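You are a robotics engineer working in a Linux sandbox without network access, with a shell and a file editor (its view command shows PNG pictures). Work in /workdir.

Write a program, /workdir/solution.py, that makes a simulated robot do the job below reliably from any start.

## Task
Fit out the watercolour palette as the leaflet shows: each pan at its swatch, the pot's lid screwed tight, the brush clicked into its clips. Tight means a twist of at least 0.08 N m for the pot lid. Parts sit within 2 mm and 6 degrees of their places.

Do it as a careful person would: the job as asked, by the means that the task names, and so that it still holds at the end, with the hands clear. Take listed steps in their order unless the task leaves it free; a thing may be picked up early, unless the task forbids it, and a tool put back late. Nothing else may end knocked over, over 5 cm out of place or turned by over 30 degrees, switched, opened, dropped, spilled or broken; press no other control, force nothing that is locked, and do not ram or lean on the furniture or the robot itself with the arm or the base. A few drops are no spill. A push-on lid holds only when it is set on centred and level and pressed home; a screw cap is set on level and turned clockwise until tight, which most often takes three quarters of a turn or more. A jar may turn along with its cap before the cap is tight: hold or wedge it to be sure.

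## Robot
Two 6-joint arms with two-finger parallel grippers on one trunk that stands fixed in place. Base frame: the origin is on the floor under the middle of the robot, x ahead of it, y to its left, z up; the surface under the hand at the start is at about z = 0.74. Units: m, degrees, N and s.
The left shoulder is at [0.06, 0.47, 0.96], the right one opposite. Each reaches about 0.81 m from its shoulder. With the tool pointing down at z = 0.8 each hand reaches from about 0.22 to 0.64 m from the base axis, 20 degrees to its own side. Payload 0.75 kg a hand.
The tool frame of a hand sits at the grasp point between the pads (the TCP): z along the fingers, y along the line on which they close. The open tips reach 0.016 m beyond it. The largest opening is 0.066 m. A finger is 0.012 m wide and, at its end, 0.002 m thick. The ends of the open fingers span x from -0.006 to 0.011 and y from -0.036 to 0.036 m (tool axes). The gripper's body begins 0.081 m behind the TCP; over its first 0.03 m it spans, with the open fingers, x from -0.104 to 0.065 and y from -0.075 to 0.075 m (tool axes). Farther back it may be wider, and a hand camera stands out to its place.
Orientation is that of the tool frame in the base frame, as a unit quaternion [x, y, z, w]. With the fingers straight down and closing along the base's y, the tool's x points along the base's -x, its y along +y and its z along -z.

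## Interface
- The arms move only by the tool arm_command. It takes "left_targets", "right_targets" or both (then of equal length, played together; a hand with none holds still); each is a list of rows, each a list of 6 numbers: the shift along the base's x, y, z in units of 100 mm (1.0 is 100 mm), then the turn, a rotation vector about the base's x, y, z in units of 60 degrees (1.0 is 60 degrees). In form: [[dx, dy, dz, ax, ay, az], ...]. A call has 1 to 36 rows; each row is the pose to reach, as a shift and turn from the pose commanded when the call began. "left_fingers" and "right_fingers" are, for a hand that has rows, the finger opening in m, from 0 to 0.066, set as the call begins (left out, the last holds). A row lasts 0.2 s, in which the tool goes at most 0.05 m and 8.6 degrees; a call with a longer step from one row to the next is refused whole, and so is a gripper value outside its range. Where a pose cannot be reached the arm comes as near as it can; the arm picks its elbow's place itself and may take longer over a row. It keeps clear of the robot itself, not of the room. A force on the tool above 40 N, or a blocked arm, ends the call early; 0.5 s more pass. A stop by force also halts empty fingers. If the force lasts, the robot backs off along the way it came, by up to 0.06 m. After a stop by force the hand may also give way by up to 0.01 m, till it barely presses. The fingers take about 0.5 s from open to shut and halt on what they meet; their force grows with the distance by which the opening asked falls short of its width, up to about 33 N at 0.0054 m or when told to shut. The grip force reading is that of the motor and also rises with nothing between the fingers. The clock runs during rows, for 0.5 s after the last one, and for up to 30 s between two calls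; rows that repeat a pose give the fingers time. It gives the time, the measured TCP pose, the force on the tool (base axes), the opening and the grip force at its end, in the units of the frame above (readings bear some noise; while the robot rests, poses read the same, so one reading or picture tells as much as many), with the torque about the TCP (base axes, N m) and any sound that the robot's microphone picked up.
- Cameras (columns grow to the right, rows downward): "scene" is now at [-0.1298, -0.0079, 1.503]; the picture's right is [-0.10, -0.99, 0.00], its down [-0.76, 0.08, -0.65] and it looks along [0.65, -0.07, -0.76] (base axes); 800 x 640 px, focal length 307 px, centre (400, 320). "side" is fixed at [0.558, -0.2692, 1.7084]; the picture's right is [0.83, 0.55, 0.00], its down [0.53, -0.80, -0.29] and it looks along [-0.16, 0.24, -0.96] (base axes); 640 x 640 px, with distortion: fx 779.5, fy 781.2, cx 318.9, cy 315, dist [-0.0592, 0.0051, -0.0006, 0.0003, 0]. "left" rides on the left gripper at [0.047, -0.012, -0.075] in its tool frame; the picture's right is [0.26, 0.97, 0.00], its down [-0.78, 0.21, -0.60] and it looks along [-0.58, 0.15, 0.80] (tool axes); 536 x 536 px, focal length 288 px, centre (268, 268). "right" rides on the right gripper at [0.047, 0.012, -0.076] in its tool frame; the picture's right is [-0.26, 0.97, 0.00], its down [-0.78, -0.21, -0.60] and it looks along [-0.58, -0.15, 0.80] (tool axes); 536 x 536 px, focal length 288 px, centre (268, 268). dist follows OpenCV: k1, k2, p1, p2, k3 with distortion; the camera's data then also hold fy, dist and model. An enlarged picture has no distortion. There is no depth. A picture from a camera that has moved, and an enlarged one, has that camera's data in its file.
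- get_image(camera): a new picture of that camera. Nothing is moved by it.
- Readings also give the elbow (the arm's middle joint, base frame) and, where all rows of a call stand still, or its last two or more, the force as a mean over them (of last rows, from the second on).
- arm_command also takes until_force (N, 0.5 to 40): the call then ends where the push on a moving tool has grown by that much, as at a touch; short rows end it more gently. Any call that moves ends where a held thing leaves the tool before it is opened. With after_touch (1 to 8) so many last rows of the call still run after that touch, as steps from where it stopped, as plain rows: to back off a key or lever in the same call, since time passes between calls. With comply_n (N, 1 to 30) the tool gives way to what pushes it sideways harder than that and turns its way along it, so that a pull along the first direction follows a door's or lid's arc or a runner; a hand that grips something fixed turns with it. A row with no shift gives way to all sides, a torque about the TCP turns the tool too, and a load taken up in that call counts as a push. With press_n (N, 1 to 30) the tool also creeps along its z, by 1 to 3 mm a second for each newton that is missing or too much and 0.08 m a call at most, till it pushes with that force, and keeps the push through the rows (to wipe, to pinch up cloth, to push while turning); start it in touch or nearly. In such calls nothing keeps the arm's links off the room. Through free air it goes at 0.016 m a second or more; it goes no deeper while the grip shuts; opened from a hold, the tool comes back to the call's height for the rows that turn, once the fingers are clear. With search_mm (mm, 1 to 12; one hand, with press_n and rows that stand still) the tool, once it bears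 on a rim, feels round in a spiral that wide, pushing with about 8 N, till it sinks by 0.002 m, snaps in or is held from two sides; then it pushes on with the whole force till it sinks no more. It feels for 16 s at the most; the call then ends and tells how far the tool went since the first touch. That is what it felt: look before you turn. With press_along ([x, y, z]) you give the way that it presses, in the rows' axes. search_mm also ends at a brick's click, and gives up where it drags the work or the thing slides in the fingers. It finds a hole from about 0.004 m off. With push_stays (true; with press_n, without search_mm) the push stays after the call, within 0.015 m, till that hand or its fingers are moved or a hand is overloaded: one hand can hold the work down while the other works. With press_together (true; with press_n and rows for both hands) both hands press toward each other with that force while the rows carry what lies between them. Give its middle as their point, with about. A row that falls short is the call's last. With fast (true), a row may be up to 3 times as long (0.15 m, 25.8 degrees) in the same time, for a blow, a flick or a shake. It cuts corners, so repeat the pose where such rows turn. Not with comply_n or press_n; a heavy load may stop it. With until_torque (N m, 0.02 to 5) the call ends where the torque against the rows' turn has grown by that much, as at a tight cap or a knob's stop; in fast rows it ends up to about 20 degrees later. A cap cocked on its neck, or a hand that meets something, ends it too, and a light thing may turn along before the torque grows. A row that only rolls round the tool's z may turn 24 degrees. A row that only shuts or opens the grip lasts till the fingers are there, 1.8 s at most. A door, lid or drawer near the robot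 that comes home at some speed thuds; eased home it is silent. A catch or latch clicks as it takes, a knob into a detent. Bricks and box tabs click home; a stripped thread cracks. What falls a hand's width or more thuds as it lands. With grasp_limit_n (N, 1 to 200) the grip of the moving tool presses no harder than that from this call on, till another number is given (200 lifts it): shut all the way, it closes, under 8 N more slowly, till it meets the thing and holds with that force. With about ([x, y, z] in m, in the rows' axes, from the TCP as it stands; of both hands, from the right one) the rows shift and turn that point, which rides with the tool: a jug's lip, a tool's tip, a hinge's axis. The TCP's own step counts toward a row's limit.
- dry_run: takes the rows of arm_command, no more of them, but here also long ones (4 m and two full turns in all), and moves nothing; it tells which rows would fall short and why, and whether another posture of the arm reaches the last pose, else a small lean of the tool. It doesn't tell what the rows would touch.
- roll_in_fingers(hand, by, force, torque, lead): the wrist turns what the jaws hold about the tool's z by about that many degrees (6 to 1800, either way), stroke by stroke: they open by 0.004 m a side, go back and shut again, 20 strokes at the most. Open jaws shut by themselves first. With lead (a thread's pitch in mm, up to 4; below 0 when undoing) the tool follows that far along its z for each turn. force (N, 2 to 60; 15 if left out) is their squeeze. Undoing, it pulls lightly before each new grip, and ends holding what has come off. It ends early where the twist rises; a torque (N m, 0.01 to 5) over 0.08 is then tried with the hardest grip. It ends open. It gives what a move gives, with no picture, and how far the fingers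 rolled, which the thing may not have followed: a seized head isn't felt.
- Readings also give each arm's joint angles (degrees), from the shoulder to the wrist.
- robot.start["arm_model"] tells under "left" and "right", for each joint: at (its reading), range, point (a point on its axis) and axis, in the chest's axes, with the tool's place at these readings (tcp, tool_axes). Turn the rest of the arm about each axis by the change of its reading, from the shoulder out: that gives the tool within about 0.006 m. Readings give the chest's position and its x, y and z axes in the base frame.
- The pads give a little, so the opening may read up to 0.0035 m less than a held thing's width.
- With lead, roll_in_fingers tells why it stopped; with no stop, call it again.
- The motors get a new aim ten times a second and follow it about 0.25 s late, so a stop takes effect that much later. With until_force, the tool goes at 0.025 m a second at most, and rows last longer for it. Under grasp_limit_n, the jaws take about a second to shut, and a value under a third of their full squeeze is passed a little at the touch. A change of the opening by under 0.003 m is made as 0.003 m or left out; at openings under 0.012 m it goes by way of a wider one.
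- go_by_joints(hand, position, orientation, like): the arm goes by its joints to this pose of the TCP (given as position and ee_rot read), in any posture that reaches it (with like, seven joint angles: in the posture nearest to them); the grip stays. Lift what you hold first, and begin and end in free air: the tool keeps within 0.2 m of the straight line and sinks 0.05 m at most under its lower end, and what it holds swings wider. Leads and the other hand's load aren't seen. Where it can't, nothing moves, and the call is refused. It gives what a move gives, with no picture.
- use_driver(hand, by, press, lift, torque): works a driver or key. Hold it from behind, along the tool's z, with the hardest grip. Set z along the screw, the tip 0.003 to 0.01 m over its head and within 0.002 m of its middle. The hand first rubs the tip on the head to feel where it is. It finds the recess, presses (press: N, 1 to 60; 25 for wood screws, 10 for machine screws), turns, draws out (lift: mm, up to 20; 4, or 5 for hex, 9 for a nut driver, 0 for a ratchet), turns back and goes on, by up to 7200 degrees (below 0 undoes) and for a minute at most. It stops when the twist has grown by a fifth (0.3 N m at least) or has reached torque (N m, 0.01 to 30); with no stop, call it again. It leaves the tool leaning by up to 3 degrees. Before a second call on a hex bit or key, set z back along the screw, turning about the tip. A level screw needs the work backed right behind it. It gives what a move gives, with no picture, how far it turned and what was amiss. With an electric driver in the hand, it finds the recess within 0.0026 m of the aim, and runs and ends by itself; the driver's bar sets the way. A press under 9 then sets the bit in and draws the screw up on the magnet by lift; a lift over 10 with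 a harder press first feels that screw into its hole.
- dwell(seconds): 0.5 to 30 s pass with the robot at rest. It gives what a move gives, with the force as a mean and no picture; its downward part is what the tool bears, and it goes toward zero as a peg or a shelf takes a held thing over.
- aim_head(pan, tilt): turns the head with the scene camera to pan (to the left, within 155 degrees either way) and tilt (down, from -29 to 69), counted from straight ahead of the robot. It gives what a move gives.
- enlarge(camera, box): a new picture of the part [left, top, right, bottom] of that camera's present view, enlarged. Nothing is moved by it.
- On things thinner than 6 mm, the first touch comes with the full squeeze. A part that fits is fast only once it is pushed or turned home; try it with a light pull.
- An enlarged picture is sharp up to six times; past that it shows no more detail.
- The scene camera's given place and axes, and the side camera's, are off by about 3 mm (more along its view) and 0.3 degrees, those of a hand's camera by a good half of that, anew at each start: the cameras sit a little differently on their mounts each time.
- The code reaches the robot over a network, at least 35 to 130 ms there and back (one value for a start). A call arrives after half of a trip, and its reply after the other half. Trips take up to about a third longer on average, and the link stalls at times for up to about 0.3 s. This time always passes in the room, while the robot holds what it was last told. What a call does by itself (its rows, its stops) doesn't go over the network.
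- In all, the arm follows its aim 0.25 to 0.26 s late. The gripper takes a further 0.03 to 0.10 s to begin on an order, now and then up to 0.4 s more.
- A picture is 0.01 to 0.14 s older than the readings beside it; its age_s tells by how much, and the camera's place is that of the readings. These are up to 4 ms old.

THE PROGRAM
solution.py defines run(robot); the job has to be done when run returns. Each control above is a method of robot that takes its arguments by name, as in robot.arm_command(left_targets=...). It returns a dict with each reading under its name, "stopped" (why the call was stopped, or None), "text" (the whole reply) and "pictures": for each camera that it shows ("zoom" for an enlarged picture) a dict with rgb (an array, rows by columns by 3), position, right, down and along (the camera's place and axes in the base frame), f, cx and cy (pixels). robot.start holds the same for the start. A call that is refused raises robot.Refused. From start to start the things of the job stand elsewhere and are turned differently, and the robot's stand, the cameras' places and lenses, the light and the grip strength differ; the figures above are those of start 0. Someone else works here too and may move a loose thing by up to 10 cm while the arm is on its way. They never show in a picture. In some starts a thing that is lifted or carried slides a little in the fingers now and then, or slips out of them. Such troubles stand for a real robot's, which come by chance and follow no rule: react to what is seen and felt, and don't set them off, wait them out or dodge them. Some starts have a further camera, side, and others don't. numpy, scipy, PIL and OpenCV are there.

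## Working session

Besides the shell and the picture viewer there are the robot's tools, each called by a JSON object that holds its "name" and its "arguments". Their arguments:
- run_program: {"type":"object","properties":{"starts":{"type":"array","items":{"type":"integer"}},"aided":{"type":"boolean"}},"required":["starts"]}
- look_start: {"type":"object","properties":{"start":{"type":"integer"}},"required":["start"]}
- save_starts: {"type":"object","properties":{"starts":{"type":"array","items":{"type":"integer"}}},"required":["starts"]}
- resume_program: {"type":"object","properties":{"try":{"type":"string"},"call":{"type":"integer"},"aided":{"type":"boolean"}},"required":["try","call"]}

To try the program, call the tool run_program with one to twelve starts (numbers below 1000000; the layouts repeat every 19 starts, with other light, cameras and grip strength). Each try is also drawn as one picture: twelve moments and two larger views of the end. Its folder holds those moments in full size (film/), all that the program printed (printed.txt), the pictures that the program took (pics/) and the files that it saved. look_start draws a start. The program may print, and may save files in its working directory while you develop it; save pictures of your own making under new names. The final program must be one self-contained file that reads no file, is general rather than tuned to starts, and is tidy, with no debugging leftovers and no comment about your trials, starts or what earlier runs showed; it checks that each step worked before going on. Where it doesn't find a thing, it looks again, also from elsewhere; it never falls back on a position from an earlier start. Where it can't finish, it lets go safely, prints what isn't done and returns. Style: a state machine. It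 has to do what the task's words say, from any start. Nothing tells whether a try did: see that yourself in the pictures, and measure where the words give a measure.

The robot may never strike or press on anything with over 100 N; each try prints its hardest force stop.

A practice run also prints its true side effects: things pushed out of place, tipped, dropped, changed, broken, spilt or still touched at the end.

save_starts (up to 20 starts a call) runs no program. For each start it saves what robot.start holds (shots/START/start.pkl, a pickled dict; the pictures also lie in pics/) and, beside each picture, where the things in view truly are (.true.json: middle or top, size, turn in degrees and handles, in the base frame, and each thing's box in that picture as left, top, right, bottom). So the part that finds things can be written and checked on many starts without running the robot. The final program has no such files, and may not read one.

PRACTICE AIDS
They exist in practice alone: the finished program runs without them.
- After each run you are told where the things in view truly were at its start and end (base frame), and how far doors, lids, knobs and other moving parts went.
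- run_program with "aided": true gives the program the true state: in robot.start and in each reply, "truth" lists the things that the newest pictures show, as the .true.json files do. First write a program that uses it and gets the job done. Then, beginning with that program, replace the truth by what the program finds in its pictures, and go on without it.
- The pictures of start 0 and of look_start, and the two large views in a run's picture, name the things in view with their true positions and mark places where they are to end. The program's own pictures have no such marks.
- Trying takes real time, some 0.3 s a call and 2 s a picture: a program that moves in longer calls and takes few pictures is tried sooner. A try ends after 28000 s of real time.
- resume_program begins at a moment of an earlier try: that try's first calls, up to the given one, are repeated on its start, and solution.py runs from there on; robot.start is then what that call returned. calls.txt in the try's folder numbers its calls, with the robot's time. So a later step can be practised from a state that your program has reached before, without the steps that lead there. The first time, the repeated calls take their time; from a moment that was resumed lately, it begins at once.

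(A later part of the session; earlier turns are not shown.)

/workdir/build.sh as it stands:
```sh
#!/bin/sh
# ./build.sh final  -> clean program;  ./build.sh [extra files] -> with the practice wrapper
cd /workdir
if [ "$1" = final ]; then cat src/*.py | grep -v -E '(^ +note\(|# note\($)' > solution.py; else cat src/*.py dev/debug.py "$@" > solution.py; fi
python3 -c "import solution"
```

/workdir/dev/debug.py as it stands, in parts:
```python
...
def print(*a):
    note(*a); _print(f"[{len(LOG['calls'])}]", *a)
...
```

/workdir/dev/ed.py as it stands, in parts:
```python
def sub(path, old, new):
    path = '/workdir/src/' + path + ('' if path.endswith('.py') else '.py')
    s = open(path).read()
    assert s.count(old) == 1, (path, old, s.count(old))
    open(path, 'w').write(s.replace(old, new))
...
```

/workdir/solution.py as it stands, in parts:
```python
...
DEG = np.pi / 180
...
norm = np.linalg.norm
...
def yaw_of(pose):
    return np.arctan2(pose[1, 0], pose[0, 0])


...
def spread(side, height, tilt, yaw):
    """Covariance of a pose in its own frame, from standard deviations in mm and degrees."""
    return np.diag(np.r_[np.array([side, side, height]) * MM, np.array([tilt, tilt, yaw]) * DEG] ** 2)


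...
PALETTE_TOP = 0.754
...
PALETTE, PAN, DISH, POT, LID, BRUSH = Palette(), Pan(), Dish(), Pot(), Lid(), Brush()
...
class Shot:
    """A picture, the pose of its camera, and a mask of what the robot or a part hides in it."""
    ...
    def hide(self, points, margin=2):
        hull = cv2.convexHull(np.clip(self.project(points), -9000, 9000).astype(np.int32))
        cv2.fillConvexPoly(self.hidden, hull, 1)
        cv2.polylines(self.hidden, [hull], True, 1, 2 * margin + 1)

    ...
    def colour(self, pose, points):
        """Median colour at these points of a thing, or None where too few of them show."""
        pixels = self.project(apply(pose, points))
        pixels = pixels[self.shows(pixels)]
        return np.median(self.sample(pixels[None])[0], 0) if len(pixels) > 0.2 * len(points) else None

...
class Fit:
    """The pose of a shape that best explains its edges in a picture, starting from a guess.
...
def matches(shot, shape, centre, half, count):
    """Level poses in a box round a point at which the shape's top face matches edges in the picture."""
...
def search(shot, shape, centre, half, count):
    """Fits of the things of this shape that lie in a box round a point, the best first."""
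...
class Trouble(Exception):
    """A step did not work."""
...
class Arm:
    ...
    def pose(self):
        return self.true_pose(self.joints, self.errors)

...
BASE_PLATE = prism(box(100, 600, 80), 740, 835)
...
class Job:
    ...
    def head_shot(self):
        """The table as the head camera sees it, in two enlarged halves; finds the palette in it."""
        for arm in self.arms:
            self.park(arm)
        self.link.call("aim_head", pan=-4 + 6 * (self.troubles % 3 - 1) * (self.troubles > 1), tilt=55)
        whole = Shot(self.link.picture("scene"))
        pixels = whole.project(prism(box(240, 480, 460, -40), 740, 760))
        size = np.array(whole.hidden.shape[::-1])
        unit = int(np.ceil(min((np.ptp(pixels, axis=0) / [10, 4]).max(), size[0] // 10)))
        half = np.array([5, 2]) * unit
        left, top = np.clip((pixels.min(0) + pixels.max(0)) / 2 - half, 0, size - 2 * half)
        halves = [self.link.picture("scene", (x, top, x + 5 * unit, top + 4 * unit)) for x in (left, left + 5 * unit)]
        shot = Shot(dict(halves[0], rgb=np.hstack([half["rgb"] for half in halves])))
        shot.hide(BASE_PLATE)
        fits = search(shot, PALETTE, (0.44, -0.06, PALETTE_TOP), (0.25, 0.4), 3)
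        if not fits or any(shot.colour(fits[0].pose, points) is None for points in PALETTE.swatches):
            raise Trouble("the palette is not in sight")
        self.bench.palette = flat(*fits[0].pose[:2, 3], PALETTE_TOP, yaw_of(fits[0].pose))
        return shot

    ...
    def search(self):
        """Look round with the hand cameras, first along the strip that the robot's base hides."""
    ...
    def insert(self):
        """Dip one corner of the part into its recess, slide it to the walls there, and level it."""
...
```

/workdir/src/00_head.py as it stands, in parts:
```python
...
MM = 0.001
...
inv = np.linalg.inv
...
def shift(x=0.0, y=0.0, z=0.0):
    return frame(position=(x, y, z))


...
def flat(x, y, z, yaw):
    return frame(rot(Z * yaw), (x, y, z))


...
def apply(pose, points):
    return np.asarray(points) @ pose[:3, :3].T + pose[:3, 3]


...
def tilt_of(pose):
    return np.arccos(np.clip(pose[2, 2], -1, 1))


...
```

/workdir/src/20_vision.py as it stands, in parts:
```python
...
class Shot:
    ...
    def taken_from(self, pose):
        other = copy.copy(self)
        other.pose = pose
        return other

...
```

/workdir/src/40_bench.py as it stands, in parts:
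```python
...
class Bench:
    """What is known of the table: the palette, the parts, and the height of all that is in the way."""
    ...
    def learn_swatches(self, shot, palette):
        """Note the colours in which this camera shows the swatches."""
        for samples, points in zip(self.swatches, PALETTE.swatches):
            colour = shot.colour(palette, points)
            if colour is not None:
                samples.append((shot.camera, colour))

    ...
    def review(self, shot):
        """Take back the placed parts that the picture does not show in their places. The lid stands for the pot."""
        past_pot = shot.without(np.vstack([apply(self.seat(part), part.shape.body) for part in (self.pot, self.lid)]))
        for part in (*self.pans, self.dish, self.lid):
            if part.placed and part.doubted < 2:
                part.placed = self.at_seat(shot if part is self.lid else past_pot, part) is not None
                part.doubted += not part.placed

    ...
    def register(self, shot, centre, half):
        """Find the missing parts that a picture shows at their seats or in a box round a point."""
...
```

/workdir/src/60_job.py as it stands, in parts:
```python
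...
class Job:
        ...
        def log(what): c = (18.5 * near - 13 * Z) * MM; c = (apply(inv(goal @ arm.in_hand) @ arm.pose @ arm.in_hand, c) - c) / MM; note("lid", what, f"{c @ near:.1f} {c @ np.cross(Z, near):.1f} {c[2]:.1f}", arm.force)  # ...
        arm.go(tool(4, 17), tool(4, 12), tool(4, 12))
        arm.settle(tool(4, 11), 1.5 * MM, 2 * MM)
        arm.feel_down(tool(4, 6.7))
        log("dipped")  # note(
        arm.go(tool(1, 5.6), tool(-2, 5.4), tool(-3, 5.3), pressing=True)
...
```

```bash
cd /workdir && cat > dev/final_check2.py <<'E'
import numpy as np
D={
146:((.469,-.082,-86),[(.461,.016,-87),(.463,-.012,-87),(.464,-.04,-87),(.466,-.068,93),(.468,-.096,93),(.469,-.123,-86),(.471,-.151,-87),(.473,-.18,-86),(.412,-.035,94),(.415,-.159,None),(.415,-.159,None),(.373,-.092,-87)]),
147:((.422,-.058,-95),[(.429,.039,85),(.426,.011,85),(.424,-.017,85),(.421,-.045,85),(.419,-.073,-95),(.416,-.1,-95),(.414,-.128,-95),(.411,-.156,85),(.372,-.003,85),(.357,-.127,None),(.357,-.127,None),(.326,-.054,-95)]),
148:((.434,-.094,-88),[(.429,.004,-88),(.43,-.024,-88),(.431,-.052,-88),(.432,-.08,91),(.433,-.108,-88),(.434,-.136,92),(.434,-.164,-88),(.435,-.192,-88),(.378,-.046,92),(.378,-.17,None),(.378,-.17,None),(.338,-.101,-88)]),
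149:((.449,-.067,179),[(.547,-.066,179),(.519,-.066,-1),(.491,-.065,180),(.463,-.065,-1),(.435,-.065,0),(.407,-.065,0),(.379,-.065,179),(.351,-.064,180),(.5,-.013,179),(.375,-.009,None),(.375,-.009,None),(.446,.029,179)]),
150:((.415,-.047,-91),[(.415,.051,89),(.414,.023,-91),(.414,-.005,89),(.413,-.033,-91),(.413,-.061,-91),(.412,-.089,-91),(.411,-.117,89),(.411,-.145,89),(.361,.004,89),(.355,-.12,None),(.355,-.12,None),(.319,-.049,-92)]),
151:((.466,-.128,-90),[(.463,-.03,-90),(.463,-.058,-90),(.464,-.086,-90),(.464,-.114,90),(.464,-.142,-90),(.464,-.17,-90),(.464,-.198,90),(.464,-.226,-90),(.411,-.079,90),(.407,-.203,None),(.407,-.203,None),(.37,-.133,-90)]),
152:((.424,-.051,-90),[(.423,.046,-90),(.423,.018,90),(.423,-.01,-90),(.422,-.037,-90),(.422,-.065,-90),(.423,-.094,90),(.422,-.122,90),(.423,-.149,-90),(.37,-.001,-90),(.367,-.126,None),(.367,-.126,None),(.328,-.056,-90)]),
153:((.431,-.04,-95),[(.437,.058,-95),(.435,.03,-95),(.433,.002,85),(.43,-.026,85),(.428,-.054,85),(.426,-.082,85),(.423,-.109,-95),(.421,-.137,86),(.381,.016,-95),(.367,-.109,None),(.367,-.109,None),(.335,-.036,-95)]),
154:((.476,-.067,-92),[(.477,.03,-92),(.476,.002,88),(.476,-.026,88),(.474,-.053,-92),(.474,-.081,-92),(.473,-.109,-92),(.472,-.138,-92),(.472,-.165,-92),(.424,-.016,88),(.417,-.14,None),(.417,-.14,None),(.38,-.069,-92)]),
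155:((.447,-.088,-90),[(.444,.01,-89),(.444,-.018,91),(.445,-.046,-90),(.445,-.074,90),(.445,-.102,-90),(.446,-.13,-90),(.446,-.158,90),(.446,-.186,90),(.393,-.038,91),(.389,-.162,None),(.389,-.162,None),(.351,-.093,-90)]),
156:((.473,-.147,-86),[(.465,-.049,94),(.466,-.077,-86),(.469,-.105,-86),(.47,-.133,94),(.473,-.161,94),(.475,-.189,-86),(.477,-.217,94),(.478,-.245,-86),(.416,-.101,95),(.421,-.225,None),(.421,-.225,None),(.378,-.158,-86)]),
157:((.434,-.095,-100),[(.449,.001,-100),(.445,-.026,80),(.44,-.054,80),(.435,-.081,80),(.43,-.108,-100),(.425,-.136,80),(.42,-.164,-100),(.415,-.191,80),(.39,-.036,80),(.364,-.158,None),(.364,-.158,None),(.339,-.083,-100)]),
}
seats=np.array([((k-3.5)*28,-2) for k in range(8)]+[(-50,-54),(75,-58),(75,-58),(4,-96)])
for s,((x,y,a),ps) in D.items():
    P=np.array([p[:2] for p in ps])*1000
    idx=list(range(8))+[11]
    A=np.vstack([seats[idx],[0,0]]);B=np.vstack([P[idx],[x*1000,y*1000]])
    a0,b0=A.mean(0),B.mean(0);H=(A-a0).T@(B-b0);t=np.arctan2(H[0,1]-H[1,0],H[0,0]+H[1,1])
    R=np.array([[np.cos(t),-np.sin(t)],[np.sin(t),np.cos(t)]])
    e=np.linalg.norm((P-b0)@R+a0-seats,axis=1);pal=np.linalg.norm((np.array([x,y])*1000-b0)@R+a0)
    ang=max(abs((p[2]-a+90)%180-90) for p in ps if p[2] is not None)
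    print(s,'palette fit %.1f/%.1f deg; pans %.1f dish %.1f pot %.1f brush %.1f  turn %d'%(pal,(np.degrees(t)-a+180)%360-180,e[:8].max(),e[8],e[9],e[11],ang),'brush way',(ps[11][2]-a+180)%360-180)
E
python3 dev/final_check2.py
awk '$4=="aim_head"{printf "%s@%ss ", $1,$2}' runs/045_start154/calls.txt; echo; ls runs/045_start154/pics | grep -E "zoom.png" | tr '\n' ' '
cat > dev/h1.py <<'E'
import sys,glob,json,numpy as np,cv2
sys.path.insert(0,'/workdir')
from solution import *
def load(f):
    d=json.load(open(f[:-3]+'json')); d['rgb']=cv2.imread(f)[...,::-1]; return d
def heads(run):
    z=sorted(glob.glob(run+'/pics/*_zoom.png'),key=lambda f:int(f.split('/')[-1].split('_')[0]))
    for a,b in zip(z[::2],z[1::2]):
        h=[load(a),load(b)]
        shot=Shot(dict(h[0],rgb=np.hstack([k['rgb'] for k in h]))); shot.hide(BASE_PLATE)
        yield a,shot
if __name__=='__main__':
  for run in sorted(glob.glob('/workdir/runs/'+sys.argv[1])):
    for a,shot in heads(run):
        gs=matches(shot,PALETTE,np.array((0.44,-0.06,PALETTE_TOP)),(0.25,0.4),3)
        fs=[Fit(shot,PALETTE,g,spread(3,1,0.5,4),(5,3,2,1.5,1.5)) for g in gs]
        print(run[-12:],a.split('/')[-1],' | '.join(f"{f.pose[0,3]:.3f} {f.pose[1,3]:.3f} {yaw_of(f.pose)/DEG:.0f} s{f.support:.2f}" for f in fs),flush=True)
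E
python3 dev/h1.py 045_start154
```

```text
146 palette fit 0.3/-0.5 deg; pans 0.9 dish 0.2 pot 1.2 brush 0.5  turn 1 brush way -1
147 palette fit 0.7/-0.2 deg; pans 0.6 dish 1.3 pot 1.2 brush 0.0  turn 0 brush way 0
148 palette fit 0.2/-0.2 deg; pans 0.5 dish 0.8 pot 0.9 brush 0.4  turn 1 brush way 0
149 palette fit 0.1/0.5 deg; pans 0.5 dish 0.8 pot 0.7 brush 0.2  turn 1 brush way 0
150 palette fit 0.1/-0.2 deg; pans 0.4 dish 1.0 pot 0.9 brush 0.2  turn 1 brush way -1
151 palette fit 0.2/0.4 deg; pans 0.5 dish 0.8 pot 1.3 brush 0.4  turn 0 brush way 0
152 palette fit 0.8/-0.0 deg; pans 0.8 dish 0.8 pot 0.8 brush 0.7  turn 0 brush way 0
153 palette fit 0.1/0.2 deg; pans 0.6 dish 1.7 pot 0.9 brush 0.1  turn 1 brush way 0
154 palette fit 0.5/0.5 deg; pans 0.8 dish 0.4 pot 1.2 brush 0.2  turn 0 brush way 0
155 palette fit 0.1/0.6 deg; pans 0.4 dish 0.7 pot 1.9 brush 0.2  turn 1 brush way 0
156 palette fit 0.6/0.1 deg; pans 0.6 dish 0.2 pot 0.9 brush 0.3  turn 1 brush way 0
157 palette fit 0.4/-0.1 deg; pans 0.7 dish 0.6 pot 1.0 brush 0.6  turn 0 brush way 0
3@8.9s 286@463.4s 426@664.3s 430@668.7s 434@673.1s 
006_zoom.png 007_zoom.png 327_zoom.png 328_zoom.png 473_zoom.png 474_zoom.png 477_zoom.png 478_zoom.png 481_zoom.png 482_zoom.png 045_start154 006_zoom.png 0.468 -0.063 -92 s0.78 | 0.512 -0.066 -91 s0.20 | 0.467 -0.092 -92 s0.64
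045_start154 327_zoom.png 0.464 -0.066 -91 s0.74 | 0.511 -0.066 89 s0.28 | 0.463 -0.093 -92 s0.59
045_start154 473_zoom.png 0.464 -0.064 -92 s0.65 | 0.508 -0.068 88 s0.36 | 0.465 -0.037 -92 s0.58
045_start154 477_zoom.png 0.464 -0.064 -92 s0.67 | 0.510 -0.066 89 s0.27 | 0.465 -0.037 -92 s0.58
045_start154 481_zoom.png 0.464 -0.066 -91 s0.70 | 0.510 -0.066 89 s0.35 | 0.464 -0.038 -92 s0.58
```

```bash
cd /workdir && nproc && (for r in 043 044 045; do python3 dev/h1.py "${r}_*" > dev/h1_$r.txt & done; wait) && cat dev/h1_04[345].txt | awk '{s=$6; sub("s","",s); k=($2=="006_zoom.png")?"first":"later"; print k, s, $1, $2}' | sort -k2 | head -24; cat dev/h1_04[345].txt | wc -l; python3 - <<'E'
import cv2,numpy as np
a=[cv2.imread(f'/workdir/runs/045_start154/pics/{n}_zoom.png') for n in (473,474)]
im=np.hstack(a); print(im.shape); cv2.imwrite('/workdir/dev/v154.png',im[60:480,560:1260])
E
```

```text
2
later 0.65 045_start154 473_zoom.png
later 0.67 045_start154 477_zoom.png
later 0.70 045_start154 481_zoom.png
later 0.74 045_start154 327_zoom.png
later 0.77 043_start124 478_zoom.png
later 0.77 045_start151 479_zoom.png
first 0.78 045_start154 006_zoom.png
later 0.79 043_start124 337_zoom.png
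later 0.81 043_start125 449_zoom.png
later 0.81 045_start151 338_zoom.png
later 0.82 043_start124 253_zoom.png
later 0.83 043_start125 352_zoom.png
later 0.83 044_start144 496_zoom.png
later 0.84 043_start118 415_zoom.png
later 0.84 044_start141 569_zoom.png
later 0.86 043_start130 486_zoom.png
later 0.86 044_start137 427_zoom.png
later 0.86 044_start143 469_zoom.png
later 0.86 044_start145 459_zoom.png
later 0.86 045_start148 447_zoom.png
later 0.86 045_start149 597_zoom.png
first 0.86 045_start151 006_zoom.png
later 0.86 045_start156 427_zoom.png
later 0.87 043_start127 453_zoom.png
144
(640, 1600, 3)
```

View /workdir/dev/v154.png

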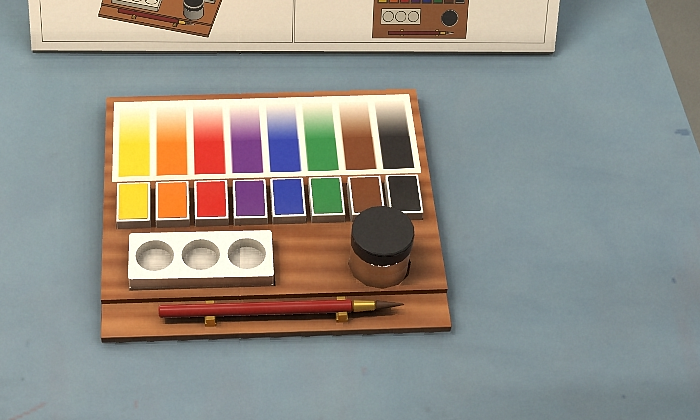

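```bash
cd /workdir && cat > dev/h2.py <<'E'
import sys,glob
sys.path.insert(0,'/workdir/dev')
from h1 import *
for run in ['045_start154','043_start124','045_start151','043_start125','045_start152']:
    for a,shot in heads('/workdir/runs/'+run):
        g=matches(shot,PALETTE,np.array((0.44,-0.06,PALETTE_TOP)),(0.25,0.4),1)[0]
        out=[]
        for cov in (spread(3,1,0.5,4),spread(6,4,0.5,4),spread(10,8,0.5,4)):
            f=Fit(shot,PALETTE,g,cov,(5,3,2,1.5,1.5))
            out.append(f"{f.pose[0,3]:.3f} {f.pose[1,3]:.3f} z{(f.pose[2,3]-PALETTE_TOP)/MM:.1f} t{tilt_of(f.pose)/DEG:.1f} s{f.support:.2f}")
        print(run[-12:],a.split('/')[-1],' | '.join(out),flush=True)
E
python3 dev/h2.py
```

```text
045_start154 006_zoom.png 0.468 -0.063 z-1.2 t1.1 s0.78 | 0.474 -0.065 z-8.5 t0.4 s1.00 | 0.474 -0.065 z-8.7 t0.4 s1.00
045_start154 327_zoom.png 0.464 -0.066 z-2.0 t1.3 s0.74 | 0.469 -0.066 z-8.5 t0.4 s0.93 | 0.469 -0.066 z-8.7 t0.4 s0.93
045_start154 473_zoom.png 0.464 -0.064 z-1.4 t1.1 s0.65 | 0.470 -0.066 z-8.5 t0.4 s0.88 | 0.470 -0.066 z-8.7 t0.4 s0.89
045_start154 477_zoom.png 0.464 -0.064 z-1.1 t1.1 s0.67 | 0.470 -0.066 z-8.4 t0.4 s0.88 | 0.470 -0.066 z-8.7 t0.4 s0.88
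045_start154 481_zoom.png 0.464 -0.066 z-2.0 t1.3 s0.70 | 0.469 -0.066 z-8.6 t0.4 s0.88 | 0.469 -0.066 z-8.8 t0.4 s0.89
043_start124 006_zoom.png 0.444 -0.098 z-2.4 t0.9 s0.88 | 0.447 -0.098 z-6.9 t0.4 s1.00 | 0.447 -0.098 z-7.1 t0.4 s1.00
043_start124 253_zoom.png 0.442 -0.097 z-2.5 t0.9 s0.82 | 0.445 -0.098 z-7.0 t0.4 s0.96 | 0.445 -0.098 z-7.2 t0.3 s0.96
043_start124 337_zoom.png 0.440 -0.099 z-2.2 t0.9 s0.79 | 0.443 -0.099 z-6.9 t0.4 s0.92 | 0.443 -0.099 z-7.1 t0.3 s0.92
043_start124 478_zoom.png 0.438 -0.101 z-2.1 t1.0 s0.77 | 0.441 -0.102 z-6.9 t0.4 s0.87 | 0.441 -0.102 z-7.1 t0.3 s0.87
045_start151 006_zoom.png 0.469 -0.127 z2.4 t0.6 s0.86 | 0.465 -0.127 z6.6 t0.1 s1.00 | 0.465 -0.127 z6.8 t0.1 s1.00
045_start151 338_zoom.png 0.465 -0.131 z2.2 t0.7 s0.81 | 0.462 -0.131 z6.6 t0.1 s0.92 | 0.462 -0.131 z6.8 t0.1 s0.92
045_start151 479_zoom.png 0.465 -0.131 z2.1 t0.7 s0.77 | 0.462 -0.131 z6.6 t0.1 s0.88 | 0.461 -0.131 z6.8 t0.1 s0.88
043_start125 006_zoom.png 0.467 -0.179 z-0.0 t0.2 s1.00 | 0.467 -0.179 z-0.0 t0.2 s1.00 | 0.467 -0.179 z-0.0 t0.2 s1.00
043_start125 283_zoom.png 0.463 -0.182 z-0.0 t0.2 s0.89 | 0.463 -0.182 z0.0 t0.2 s0.89 | 0.463 -0.182 z0.0 t0.2 s0.89
043_start125 352_zoom.png 0.463 -0.181 z0.0 t0.2 s0.83 | 0.463 -0.181 z0.2 t0.2 s0.83 | 0.463 -0.181 z0.2 t0.2 s0.83
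043_start125 449_zoom.png 0.464 -0.181 z0.1 t0.2 s0.81 | 0.464 -0.181 z0.2 t0.2 s0.81 | 0.464 -0.181 z0.2 t0.2 s0.81
045_start152 006_zoom.png 0.418 -0.057 z0.2 t0.2 s1.00 | 0.418 -0.057 z0.3 t0.2 s1.00 | 0.418 -0.057 z0.3 t0.2 s1.00
045_start152 264_zoom.png 0.417 -0.056 z0.1 t0.2 s0.93 | 0.417 -0.056 z0.1 t0.2 s0.93 | 0.417 -0.056 z0.1 t0.2 s0.93
045_start152 416_zoom.png 0.417 -0.056 z0.2 t0.2 s0.88 | 0.417 -0.056 z0.4 t0.2 s0.88 | 0.417 -0.056 z0.4 t0.2 s0.88
```

```bash
cd /workdir && cmp solution.py runs/045_start154/solution.py && echo "solution.py is the tested file"; cp solution.py dev/solution_045.txt; cat runs/045_start154/pics/473_zoom.json; echo; cat runs/045_start152/pics/006_zoom.json
```

```text
solution.py is the tested file
{"position": [-0.135, -0.0051, 1.4957], "right": [-0.0703, -0.9975, 0.0], "down": [-0.8164, 0.0575, -0.5746], "along": [0.5732, -0.0404, -0.8184], "f": 1325.5, "cx": 804.2, "cy": 353.7, "age_s": 0.04}
{"position": [-0.1351, -0.0049, 1.4956], "right": [-0.0685, -0.9977, 0.0], "down": [-0.8175, 0.0561, -0.5732], "along": [0.5719, -0.0393, -0.8194], "f": 1337.0, "cx": 803.5, "cy": 358.3, "age_s": 0.051}
```

```bash
cd /workdir && cat > dev/h3.py <<'E'
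import sys,glob,re
sys.path.insert(0,'/workdir/dev')
from h1 import *
T={134:(.433,-.043),135:(.481,-.067),136:(.447,-.09),137:(.477,-.146),138:(.44,-.095),139:(.424,-.055),140:(.44,-.011),141:(.452,-.154),142:(.42,-.05),143:(.451,-.096),144:(.467,-.179),145:(.379,-.041),146:(.473,-.082),147:(.426,-.06),148:(.439,-.094),149:(.46,-.062),150:(.419,-.047),151:(.469,-.124),152:(.425,-.052)}
T={k%19:v for k,v in T.items()}
rows=[]
for run in sorted(glob.glob('/workdir/runs/03[48]_*')+glob.glob('/workdir/runs/04[345]_*')):
    s=int(run.split('start')[1])
    try: a,shot=next(heads(run))
    except StopIteration: continue
    gs=matches(shot,PALETTE,np.array((0.44,-0.06,PALETTE_TOP)),(0.25,0.4),3)
    o=Fit(shot,PALETTE,gs[0],spread(3,1,0.5,4),(5,3,2,1.5,1.5))
    fs=[Fit(shot,PALETTE,g,spread(8,6,0.5,4),(5,3,2,1.5,1.5)) for g in gs]; f=fs[0]
    t=np.array(T[s%19])
    rows.append([s,*(o.pose[:2,3]-t)/MM,*(f.pose[:2,3]-t)/MM,(f.pose[2,3]-PALETTE_TOP)/MM,o.support,f.support,max(x.support for x in fs[1:])])
r=np.array(rows);np.set_printoptions(precision=2,suppress=True,linewidth=150)
print(len(r),'rms old xy',np.sqrt((r[:,1:3]**2).mean(0)),'free xyz',np.sqrt((r[:,3:6]**2).mean(0)),'mean',r[:,3:6].mean(0),'max',abs(r[:,1:6]).max(0))
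print('x on z slope',np.polyfit(r[:,5],r[:,3],1))
print('support old min',np.sort(r[:,6])[:5],'free min',np.sort(r[:,7])[:5],'rival max',np.sort(r[:,8])[-5:])
E
python3 dev/h3.py
```

```text
60 rms old xy [3.49 3.69] free xyz [3.09 3.68 3.39] mean [-0.63 -0.37 -1.25] max [12.74  8.52  7.    8.74  8.67]
x on z slope [-0.03 -0.66]
support old min [0.78 0.85 0.86 0.88 0.89] free min [0.99 0.99 0.99 0.99 0.99] rival max [0.73 0.73 0.73 0.73 0.73]
```

```bash
cd /workdir && grep -n -B14 -A3 "out of reach" runs/043_start130/notes.txt | sed 's/  */ /g' | cut -c1-170 | head -60; cat dev/debug.py | head -70
```

```text
84-[235] part pan 7 ['1.00'] [286.36 234.12 755.2 ] tilt 0 [18. 9. 9. 29. 25. 29. 0. 21.]
85-[237] part pan 7 ['1.00'] [286.36 234.17 755.23] tilt 0 [15. 8. 7. 23. 21. 23. 0. 14.]
86-[241] in hand pan 7 0.95 0.72 [-0.16 0.08 0.32 0.43 0.98 -0.29]
87-[241] swatch 0 0 0 0 0 0 0 0 1.00 0.23 [ 0.06 1.81 1.39 0.22 -0.54 -0.25]
88-[246] in hand pan 7 0.96 0.72 [ 0.01 0.04 -0.1 0.17 0.35 0.1 ]
89-[246] swatch 0 0 0 0 0 0 0 0 1.00 0.24 [-0.28 0.2 0.59 0.14 -0.4 0.05]
90-[249] inserted [ 0.12 -0.25 1.13 -0.16 0.51 -0.05] 3.3
91-[252] swatch 0 0 0 0 0 0 0 0 0.99 0.33 [ 0.53 -0.41 0.23 0.07 -0.31 -0.03]
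92-[252] check pan 7 1.00 [-0.17 0.21 0.16] 2.0
93-[252] plan pan 8 left lean 27 xFalse cost 1.4 [489.15 108.11 753.59] 
94-[255] part pan 8 ['1.00'] [488.68 106.8 754.14] tilt 0 [22. 22. 22. 20. 21. 21. 20. 0.]
95-[258] part pan 8 ['0.99'] [488.66 106.26 754.04] tilt 0 [22. 22. 21. 20. 21. 21. 20. 0.]
96-[262] in hand pan 8 0.92 0.72 [ 0.96 0.02 0.42 0.08 -1.57 -0.22]
97-[262] swatch 0 0 0 0 0 0 0 0 1.00 0.22 [ 0.07 0.46 0.34 0.14 -0.25 -0.01]
98:[263] insert: the left hand was stopped: out of reach
99-[271] inspect 1.00 1.00 1.00 1.00 1.00 1.00 1.00 []
100-[271] survey missing ['pan 8']
101-[271] plan pan 8 left lean 27 xFalse cost 1.3 None 
102-[274] in hand pan 8 0.96 0.72 [-0.26 0. -0.3 0.03 2.32 0.04]
103-[274] swatch 0 0 0 0 0 0 0 0 1.00 0.17 [-0.89 2. -0.11 0.16 -0.34 -0.17]
104:[275] insert: the left hand was stopped: out of reach
105-[283] inspect 1.00 1.00 1.00 1.00 1.00 0.98 1.00 []
106-[283] survey missing ['pan 8']
107-[283] plan pan 8 left lean 27 xFalse cost 4.8 None relay


# ======== practice only ========
import pickle, traceback, sys, time
np.set_printoptions(precision=2, suppress=True, linewidth=200)
LOG = dict(calls=[], fits=[], notes=[])
CUR = {}
_call = Link.call
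def _dcall(self, name, **a):
    if len(LOG["calls"]) >= CUR.get("cap", 1200):
        raise RuntimeError("practice cap on calls")
    r = _call(self, name, **a)
    job = CUR.get("job")
    e = dict(n=len(LOG["calls"]) + 1, name=name, args=a, state=CUR.get("state"), fn=[f.name for f in traceback.extract_stack()[-7:-1]],
             res={k: v for k, v in r.items() if k != "pictures"})
    if job:
        e["arms"] = {m.hand: dict(pose=m.pose, wish=m.true_pose(m.wish, m.errors), q=m.joints, qw=m.wish, aim=m.aim, bias=m.bias.copy(), load=m.load, errors=m.errors, in_hand=m.in_hand, held=m.held and m.held.name) for m in job.arms}
    LOG["calls"].append(e)
    return r
Link.call = _dcall
_best = best_fit
def best_fit(shot, shape, guess, *a, **k):
    f = _best(shot, shape, guess, *a, **k)
    LOG["fits"].append(dict(n=len(LOG["calls"]), shape=type(shape).__name__, cam=shot.pose, pose=f.pose, guess=guess, support=f.support, seen=f.seen,
                            hidden=np.packbits(shot.hidden), fn=traceback.extract_stack()[-2].name, info=f.info, cov=a[0]))
    return f
def note(*a):
    LOG["notes"].append(f"[{len(LOG['calls'])}] " + " ".join(str(x) for x in a))
_print = print
def print(*a):
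    note(*a); _print(f"[{len(LOG['calls'])}]", *a)
def _wrap(name):
    f = getattr(Job, name)
    def g(self):
        CUR["state"] = name; CUR["job"] = self
        r = f(self)
        if name == "plan":
            p = self.route
            note("plan", self.part.name, dict(zip(OVERTURNED[PAN] + OVERTURNED[POT], ("PAINT", "SIDE", "END", "TOPPLED", "INVERTED"))).get(self.part.shape, ""), p.hold.arm.hand, f"lean {np.degrees(np.arcsin(p.hold.grip[2, 0])):.0f} x{p.hold.crosswise} cost {p.cost:.1f}", self.part.pose[:3, 3] * 1000 if self.part.pose is not None else None, "relay" if p.spot is not None else "")
        if name == "survey":
            note("survey missing", [p.name for p in self.bench.parts if p.pose is None and not p.placed])
        return r
    setattr(Job, name, g)
for _s in State:
    if hasattr(Job, _s.name.lower()): _wrap(_s.name.lower())
_run = run
def run(robot):
    try:
        _run(robot)
    except Exception:
        _print(traceback.format_exc()[-900:])
    finally:
        pickle.dump(LOG, open("log.pkl", "wb")); open("notes.txt", "w").write("\n".join(LOG["notes"]) + "\n")
```

```bash
cd /workdir && python3 - <<'E'
import pickle,numpy as np,sys
sys.path.insert(0,'.')
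np.set_printoptions(precision=1,suppress=True,linewidth=200)
L=pickle.load(open('runs/043_start130/log.pkl','rb'))
for n in (261,263,264,273,275):
    c=L['calls'][n-1];a=c['arms']['left']
    print(n,c['fn'][-4:],len(c['args'].get('left_targets',[])),'q',np.degrees(a['q']),'wish',np.degrees(a['qw']),'aim',np.degrees(a['aim']),'pos',a['pose'][:3,3]*1000)
    print('    read',c['res'].get('left_joint angles'))
    if 'out of reach' in c['res']['text']: print('    ',[l for l in c['res']['text'].split('\n') if 'reach' in l][0][:600])
print(L['calls'][0]['res'].keys())
s=pickle.load(open('shots/0/start.pkl','rb'));print(s['arm_model']['left']['range'])
E
grep -l "out of reach" runs/0[34]*/printed.txt
```

```text
261 ['travel', 'go', 'follow', 'command'] 14 q [-72.6  59.   49.5  34.9  62.5  99.2] wish [-72.5  58.9  50.2  34.7  62.2  99.2] aim [-49.7  43.9  86.5  40.9  30.2 111.6] pos [349.3 -69.8 792.8]
    read [72.6, 58.8, 0.0, 49.8, -35.0, 62.4, -99.2]
263 ['insert', 'go', 'follow', 'command'] 4 q [-74.1  56.8  57.7  43.   55.   89.7] wish [-74.4  56.5  59.7  45.3  53.1  87.3] aim [-72.5  58.4  50.4  35.3  61.2  98.3] pos [347.8 -69.4 784.4]
    read [74.1, 56.7, 0.0, 58.0, -43.2, 54.7, -89.7]
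     left hand out of reach, approached as far as the arm can: row 3 (row 3: the arm would meet the robot's body; short by 0.019 m and 1.0 degrees)
264 ['recover', 'go', 'follow', 'command'] 3 q [-74.1  52.6  57.8  41.9  57.7  92.3] wish [-74.1  53.4  57.4  41.7  58.1  92.3] aim [-73.9  55.6  57.7  43.4  54.1  89. ] pos [348.5 -70.5 825.7]
    read [74.1, 52.5, 0.0, 58.0, -42.1, 57.5, -92.3]
273 ['travel', 'go', 'follow', 'command'] 7 q [-72.8  58.5  53.1  36.8  60.4  96.6] wish [-73.1  58.1  52.3  36.7  61.1  97.3] aim [-69.9  40.6  78.4  33.7  61.9  73.8] pos [348.3 -62.5 780.6]
    read [72.9, 58.5, 0.0, 53.2, -37.0, 60.4, -96.6]
275 ['insert', 'go', 'follow', 'command'] 3 q [-73.   58.6  54.2  37.9  58.4  95.2] wish [-73.6  56.4  58.9  41.9  53.2  90.2] aim [-72.9  57.9  52.6  37.1  60.   96.5] pos [348.7 -64.3 776.1]
    read [73.0, 58.5, 0.0, 54.4, -37.9, 58.2, -95.1]
     left hand out of reach, approached as far as the arm can: row 1 (row 1: the arm would meet the robot's body; short by 0.013 m and 5.0 degrees)
dict_keys(['stopped', 'text', 'time', 'left_position', 'left_ee_rot', 'left_wrist_force', 'left_mean force', 'left_ft_torque', 'left_finger_gap', 'left_grip_force', 'left_joint angles', 'left_elbow', 'right_position', 'right_ee_rot', 'right_wrist_force', 'right_mean force', 'right_ft_torque', 'right_finger_gap', 'right_grip_force', 'right_joint angles', 'right_elbow', "left joints allow a turn about the tool's z of", 'chest position', 'chest axes', 'head pan, tilt'])
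[[-175.0, 175.0], [-104.0, 70.0], [0.0, 0.0], [2.0, 178.0], [-175.0, 175.0], [-105.0, 126.0], [-175.0, 175.0]]
runs/031_start35/printed.txt
runs/033_start35/printed.txt
runs/034_start111/printed.txt
runs/036_start41/printed.txt
runs/043_start130/printed.txt
runs/045_start149/printed.txt
```

```bash
cd /workdir && grep -n "PALETTE, (0.44" -B3 -A8 src/60_job.py; grep -n "shape is PALETTE" src/*.py; ls shots | sort -n | tr '\n' ' '; cat dev/ed.py
```

```text
109-        halves = [self.link.picture("scene", (x, top, x + 5 * unit, top + 4 * unit)) for x in (left, left + 5 * unit)]
110-        shot = Shot(dict(halves[0], rgb=np.hstack([half["rgb"] for half in halves])))
111-        shot.hide(BASE_PLATE)
112:        fits = search(shot, PALETTE, (0.44, -0.06, PALETTE_TOP), (0.25, 0.4), 3)
113-        if not fits or any(shot.colour(fits[0].pose, points) is None for points in PALETTE.swatches):
114-            raise Trouble("the palette is not in sight")
115-        self.bench.palette = flat(*fits[0].pose[:2, 3], PALETTE_TOP, yaw_of(fits[0].pose))
116-        return shot
117-
118-    def find_palette(self, arm, shot):
119-        """The palette in a hand camera's picture, while the pose of that camera is still in doubt."""
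120-        fits = []
src/20_vision.py:132:    if fit.support > 0.92 or shape is PALETTE:
src/20_vision.py:148:    step = 2 * MM if shape is PALETTE else MM
0 1 2 3 4 5 6 7 8 9 10 11 12 13 14 15 16 17 18 def sub(path, old, new):
    path = '/workdir/src/' + path + ('' if path.endswith('.py') else '.py')
    s = open(path).read()
    assert s.count(old) == 1, (path, old, s.count(old))
    open(path, 'w').write(s.replace(old, new))
def between(path, a, b, new):
    path = '/workdir/src/' + path + ('' if path.endswith('.py') else '.py')
    s = open(path).read()
    i = s.index(a); j = s.index(b, i)
    open(path, 'w').write(s[:i] + new + s[j:])
```

```bash
cd /workdir && cat > dev/h4.py <<'E'
import sys,glob,json
sys.path.insert(0,'/workdir/dev')
from h1 import *
def truth(l):
    best=[]
    for f in glob.glob(f'/workdir/shots/{l}/pics/*.true.json'):
        t=json.load(open(f))['things']
        if len(t)>len(best): best=t
    return best
part=int(sys.argv[1])
for run in sorted(glob.glob('/workdir/runs/04[345]_*'))[part::2]:
    s=int(run.split('start')[1]); T=truth(s%19)
    tp=[t for t in T if t['name']=='watercolour palette'][0]; TP=flat(*tp['centre'][:2],PALETTE_TOP,tp['yaw']*DEG)
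    pts=np.array([apply(inv(TP),t['centre'])[:2] for t in T if t['name'] in('paint pan','mixing dish','water pot','pot lid')])
    line=[]
    for mode in 'old','z':
        hs=list(heads(run)); b=Bench(); sup=[]
        for k in (0,-1):
            shot=hs[k][1]
            g=matches(shot,PALETTE,np.array((0.44,-0.06,PALETTE_TOP)),(0.25,0.4),1)[0]
            f=Fit(shot,PALETTE,g,spread(3,1,.5,4) if mode=='old' else spread(8,6,.5,4),(5,3,2,1.5,1.5))
            b.palette=flat(*f.pose[:2,3],PALETTE_TOP,yaw_of(f.pose)); dz=f.pose[2,3]-PALETTE_TOP
            if mode=='z': shot=shot.taken_from(shift(z=-dz)@shot.pose)
            if k==0:
                b.learn_swatches(shot,b.palette); b.register(shot,b.MIDDLE,(0.26,0.48))
                e=[norm(pts-apply(inv(b.palette),p.pose[:3,3])[:2],axis=1).min()/MM for p in b.parts[:-1] if p.pose is not None]
                n=sum(p.pose is not None for p in b.parts)
            else:
                for p in b.parts: p.placed=True
                b.review(shot); doubt=[p.name for p in b.waiting]
        line.append(f"{mode}: n{n} rms {np.sqrt(np.mean(np.square(e))):.1f} max {max(e):.1f} sup {f.support:.2f} {doubt or ''}")
    print(s,f"dz {dz/MM:+.1f}",*line,sep='  ',flush=True)
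E
(python3 dev/h4.py 0 > dev/h4_0.txt & python3 dev/h4.py 1 > dev/h4_1.txt & wait); sort -n dev/h4_0.txt dev/h4_1.txt
```

```text
Still running in the background as job /tmp/bash_jobs.1000/b5cfae5b1a8b (pid 13835).
```

```bash
cd /workdir; cat /tmp/bash_jobs.1000/b5cfae5b1a8b/rc 2>/dev/null; cat /tmp/bash_jobs.1000/b5cfae5b1a8b/stderr | tail -5; pgrep -af h4.py; sort -n dev/h4_0.txt dev/h4_1.txt; cmp solution.py dev/solution_045.txt && echo "solution.py unchanged"
```

```text
0
118  dz -1.7  old: n11 rms 1.0 max 2.0 sup 0.84   z: n11 rms 1.0 max 1.8 sup 0.85 
123  dz -3.7  old: n11 rms 1.7 max 2.6 sup 0.88   z: n11 rms 0.8 max 1.5 sup 0.90 
124  dz -7.0  old: n11 rms 2.8 max 4.5 sup 0.77   z: n11 rms 1.3 max 2.5 sup 0.87 
125  dz +0.2  old: n11 rms 1.9 max 2.8 sup 0.81   z: n11 rms 1.9 max 2.8 sup 0.81 
126  dz -0.4  old: n10 rms 1.3 max 2.0 sup 0.88   z: n10 rms 1.3 max 1.9 sup 0.88 
127  dz -3.7  old: n11 rms 3.2 max 4.5 sup 0.87   z: n11 rms 3.3 max 4.6 sup 0.89 
128  dz +1.1  old: n11 rms 1.7 max 2.3 sup 0.89   z: n11 rms 1.3 max 2.4 sup 0.89 
129  dz -0.8  old: n12 rms 1.5 max 2.8 sup 0.89   z: n12 rms 1.5 max 2.6 sup 0.89 
130  dz +3.5  old: n12 rms 2.4 max 3.7 sup 0.86   z: n12 rms 1.1 max 1.6 sup 0.86 
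131  dz +2.4  old: n10 rms 2.2 max 3.3 sup 0.89   z: n9 rms 1.1 max 1.6 sup 0.89 
132  dz +2.2  old: n12 rms 2.1 max 3.3 sup 0.90   z: n12 rms 1.7 max 3.0 sup 0.90 
133  dz -3.3  old: n12 rms 1.7 max 2.6 sup 0.88   z: n12 rms 1.0 max 2.0 sup 0.89 
134  dz +1.5  old: n10 rms 2.0 max 3.0 sup 0.90   z: n10 rms 1.9 max 4.5 sup 0.90 
135  dz -2.5  old: n12 rms 3.5 max 4.3 sup 0.88   z: n12 rms 3.1 max 5.2 sup 0.89 
136  dz -1.4  old: n11 rms 1.6 max 2.6 sup 0.90   z: n11 rms 2.0 max 2.9 sup 0.90 
137  dz +1.2  old: n11 rms 1.2 max 1.9 sup 0.86   z: n11 rms 1.0 max 2.1 sup 0.86 
138  dz -2.4  old: n12 rms 1.1 max 2.4 sup 0.90   z: n12 rms 1.4 max 2.7 sup 0.90 
139  dz +0.7  old: n10 rms 1.4 max 2.6 sup 0.89   z: n10 rms 1.3 max 2.3 sup 0.89 
140  dz -3.5  old: n11 rms 1.3 max 2.8 sup 0.87   z: n11 rms 2.1 max 2.9 sup 0.88 
141  dz -3.7  old: n11 rms 2.3 max 3.7 sup 0.84   z: n11 rms 1.9 max 2.7 sup 0.84 
142  dz -1.5  old: n11 rms 1.4 max 3.2 sup 0.90   z: n11 rms 1.1 max 2.8 sup 0.90 
143  dz +1.4  old: n11 rms 2.4 max 3.4 sup 0.86   z: n11 rms 2.3 max 4.0 sup 0.86 
144  dz -1.9  old: n11 rms 2.5 max 3.5 sup 0.83   z: n11 rms 2.0 max 2.7 sup 0.83 
145  dz -2.9  old: n10 rms 1.8 max 2.4 sup 0.86   z: n10 rms 1.1 max 1.4 sup 0.88 
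146  dz -0.2  old: n11 rms 2.7 max 3.7 sup 0.89   z: n11 rms 2.7 max 3.7 sup 0.89 
147  dz -3.3  old: n11 rms 1.0 max 1.3 sup 0.88   z: n11 rms 1.1 max 1.6 sup 0.89 
148  dz -4.9  old: n12 rms 2.5 max 3.6 sup 0.86   z: n12 rms 1.9 max 2.5 sup 0.89 
149  dz -1.6  old: n12 rms 1.0 max 1.4 sup 0.86   z: n12 rms 1.3 max 2.0 sup 0.86 
150  dz -3.7  old: n10 rms 1.2 max 1.8 sup 0.88   z: n10 rms 1.2 max 1.9 sup 0.89 
151  dz +6.7  old: n11 rms 2.6 max 3.5 sup 0.77   z: n11 rms 1.5 max 2.3 sup 0.88 
152  dz +0.4  old: n11 rms 1.0 max 1.5 sup 0.88   z: n11 rms 1.0 max 1.6 sup 0.88 
153  dz -1.3  old: n10 rms 1.9 max 4.7 sup 0.89   z: n10 rms 1.7 max 4.3 sup 0.89 
154  dz -8.7  old: n11 rms 4.6 max 5.9 sup 0.70   z: n11 rms 1.9 max 3.5 sup 0.89 
155  dz -0.5  old: n11 rms 1.3 max 1.7 sup 0.88   z: n11 rms 1.4 max 1.9 sup 0.88 
156  dz -3.9  old: n11 rms 1.3 max 2.0 sup 0.86   z: n11 rms 1.3 max 1.9 sup 0.86 
157  dz +3.3  old: n12 rms 2.3 max 4.3 sup 0.90   z: n12 rms 1.2 max 2.6 sup 0.90 
solution.py unchanged
```

```bash
cd /workdir && python3 - <<'E'
import sys; sys.path.insert(0,'dev')
from ed import *
sub('60_job','''        fits = search(shot, PALETTE, (0.44, -0.06, PALETTE_TOP), (0.25, 0.4), 3)
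        if not fits or any(shot.colour(fits[0].pose, points) is None for points in PALETTE.swatches):
            raise Trouble("the palette is not in sight")
        self.bench.palette = flat(*fits[0].pose[:2, 3], PALETTE_TOP, yaw_of(fits[0].pose))
        return shot
''','''        guesses = matches(shot, PALETTE, np.array([0.44, -0.06, PALETTE_TOP]), (0.25, 0.4), 3)
        fits = [Fit(shot, PALETTE, guess, spread(8, 6, 0.5, 4), (5, 3, 2, 1.5, 1.5)) for guess in guesses]
        fit = max(fits, key=lambda fit: fit.score)
        if fit.support < 0.68 or any(shot.colour(fit.pose, points) is None for points in PALETTE.swatches):
            raise Trouble("the palette is not in sight")
        self.bench.palette = flat(*fit.pose[:2, 3], PALETTE_TOP, yaw_of(fit.pose))
        return shot.taken_from(shift(z=PALETTE_TOP - fit.pose[2, 3]) @ shot.pose)
''')
sub('60_job','''"""The table as the head camera sees it, in two enlarged halves; finds the palette in it."""''',
 '''"""The table in two enlarged halves of the head camera's view. The palette in it gives the camera's height."""''')
sub('20_vision','if fit.support > 0.92 or shape is PALETTE:','if fit.support > 0.92:')
E
./build.sh final && diff dev/solution_045.txt solution.py; awk 'length>120' solution.py; grep -n "search(shot\|leaning(" solution.py; rm -rf src_bak_046; cp -r src src_bak_046
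```

```text
547c547
<     if fit.support > 0.92 or shape is PALETTE:
---
>     if fit.support > 0.92:
1409c1409
<         """The table as the head camera sees it, in two enlarged halves; finds the palette in it."""
---
>         """The table in two enlarged halves of the head camera's view. The palette in it gives the camera's height."""
1422,1423c1422,1425
<         fits = search(shot, PALETTE, (0.44, -0.06, PALETTE_TOP), (0.25, 0.4), 3)
<         if not fits or any(shot.colour(fits[0].pose, points) is None for points in PALETTE.swatches):
---
>         guesses = matches(shot, PALETTE, np.array([0.44, -0.06, PALETTE_TOP]), (0.25, 0.4), 3)
>         fits = [Fit(shot, PALETTE, guess, spread(8, 6, 0.5, 4), (5, 3, 2, 1.5, 1.5)) for guess in guesses]
>         fit = max(fits, key=lambda fit: fit.score)
>         if fit.support < 0.68 or any(shot.colour(fit.pose, points) is None for points in PALETTE.swatches):
1425,1426c1427,1428
<         self.bench.palette = flat(*fits[0].pose[:2, 3], PALETTE_TOP, yaw_of(fits[0].pose))
<         return shot
---
>         self.bench.palette = flat(*fit.pose[:2, 3], PALETTE_TOP, yaw_of(fit.pose))
>         return shot.taken_from(shift(z=PALETTE_TOP - fit.pose[2, 3]) @ shot.pose)
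545:def leaning(shot, shape, fit):
650:def search(shot, shape, centre, half, count):
661:    for fit in sorted((leaning(shot, shape, fit) for fit in fits), key=lambda fit: -fit.score):
1074:        fits = [fit for level in shape.levels for fit in search(shot, shape, (*centre, level), half, count)
1078:            fits += [fit for fit in search(shot, shape, (*self.palette[:2, 3], level), (0.15, 0.15), count + 4)
1468:        fit = leaning(shot, shape, fit)
```

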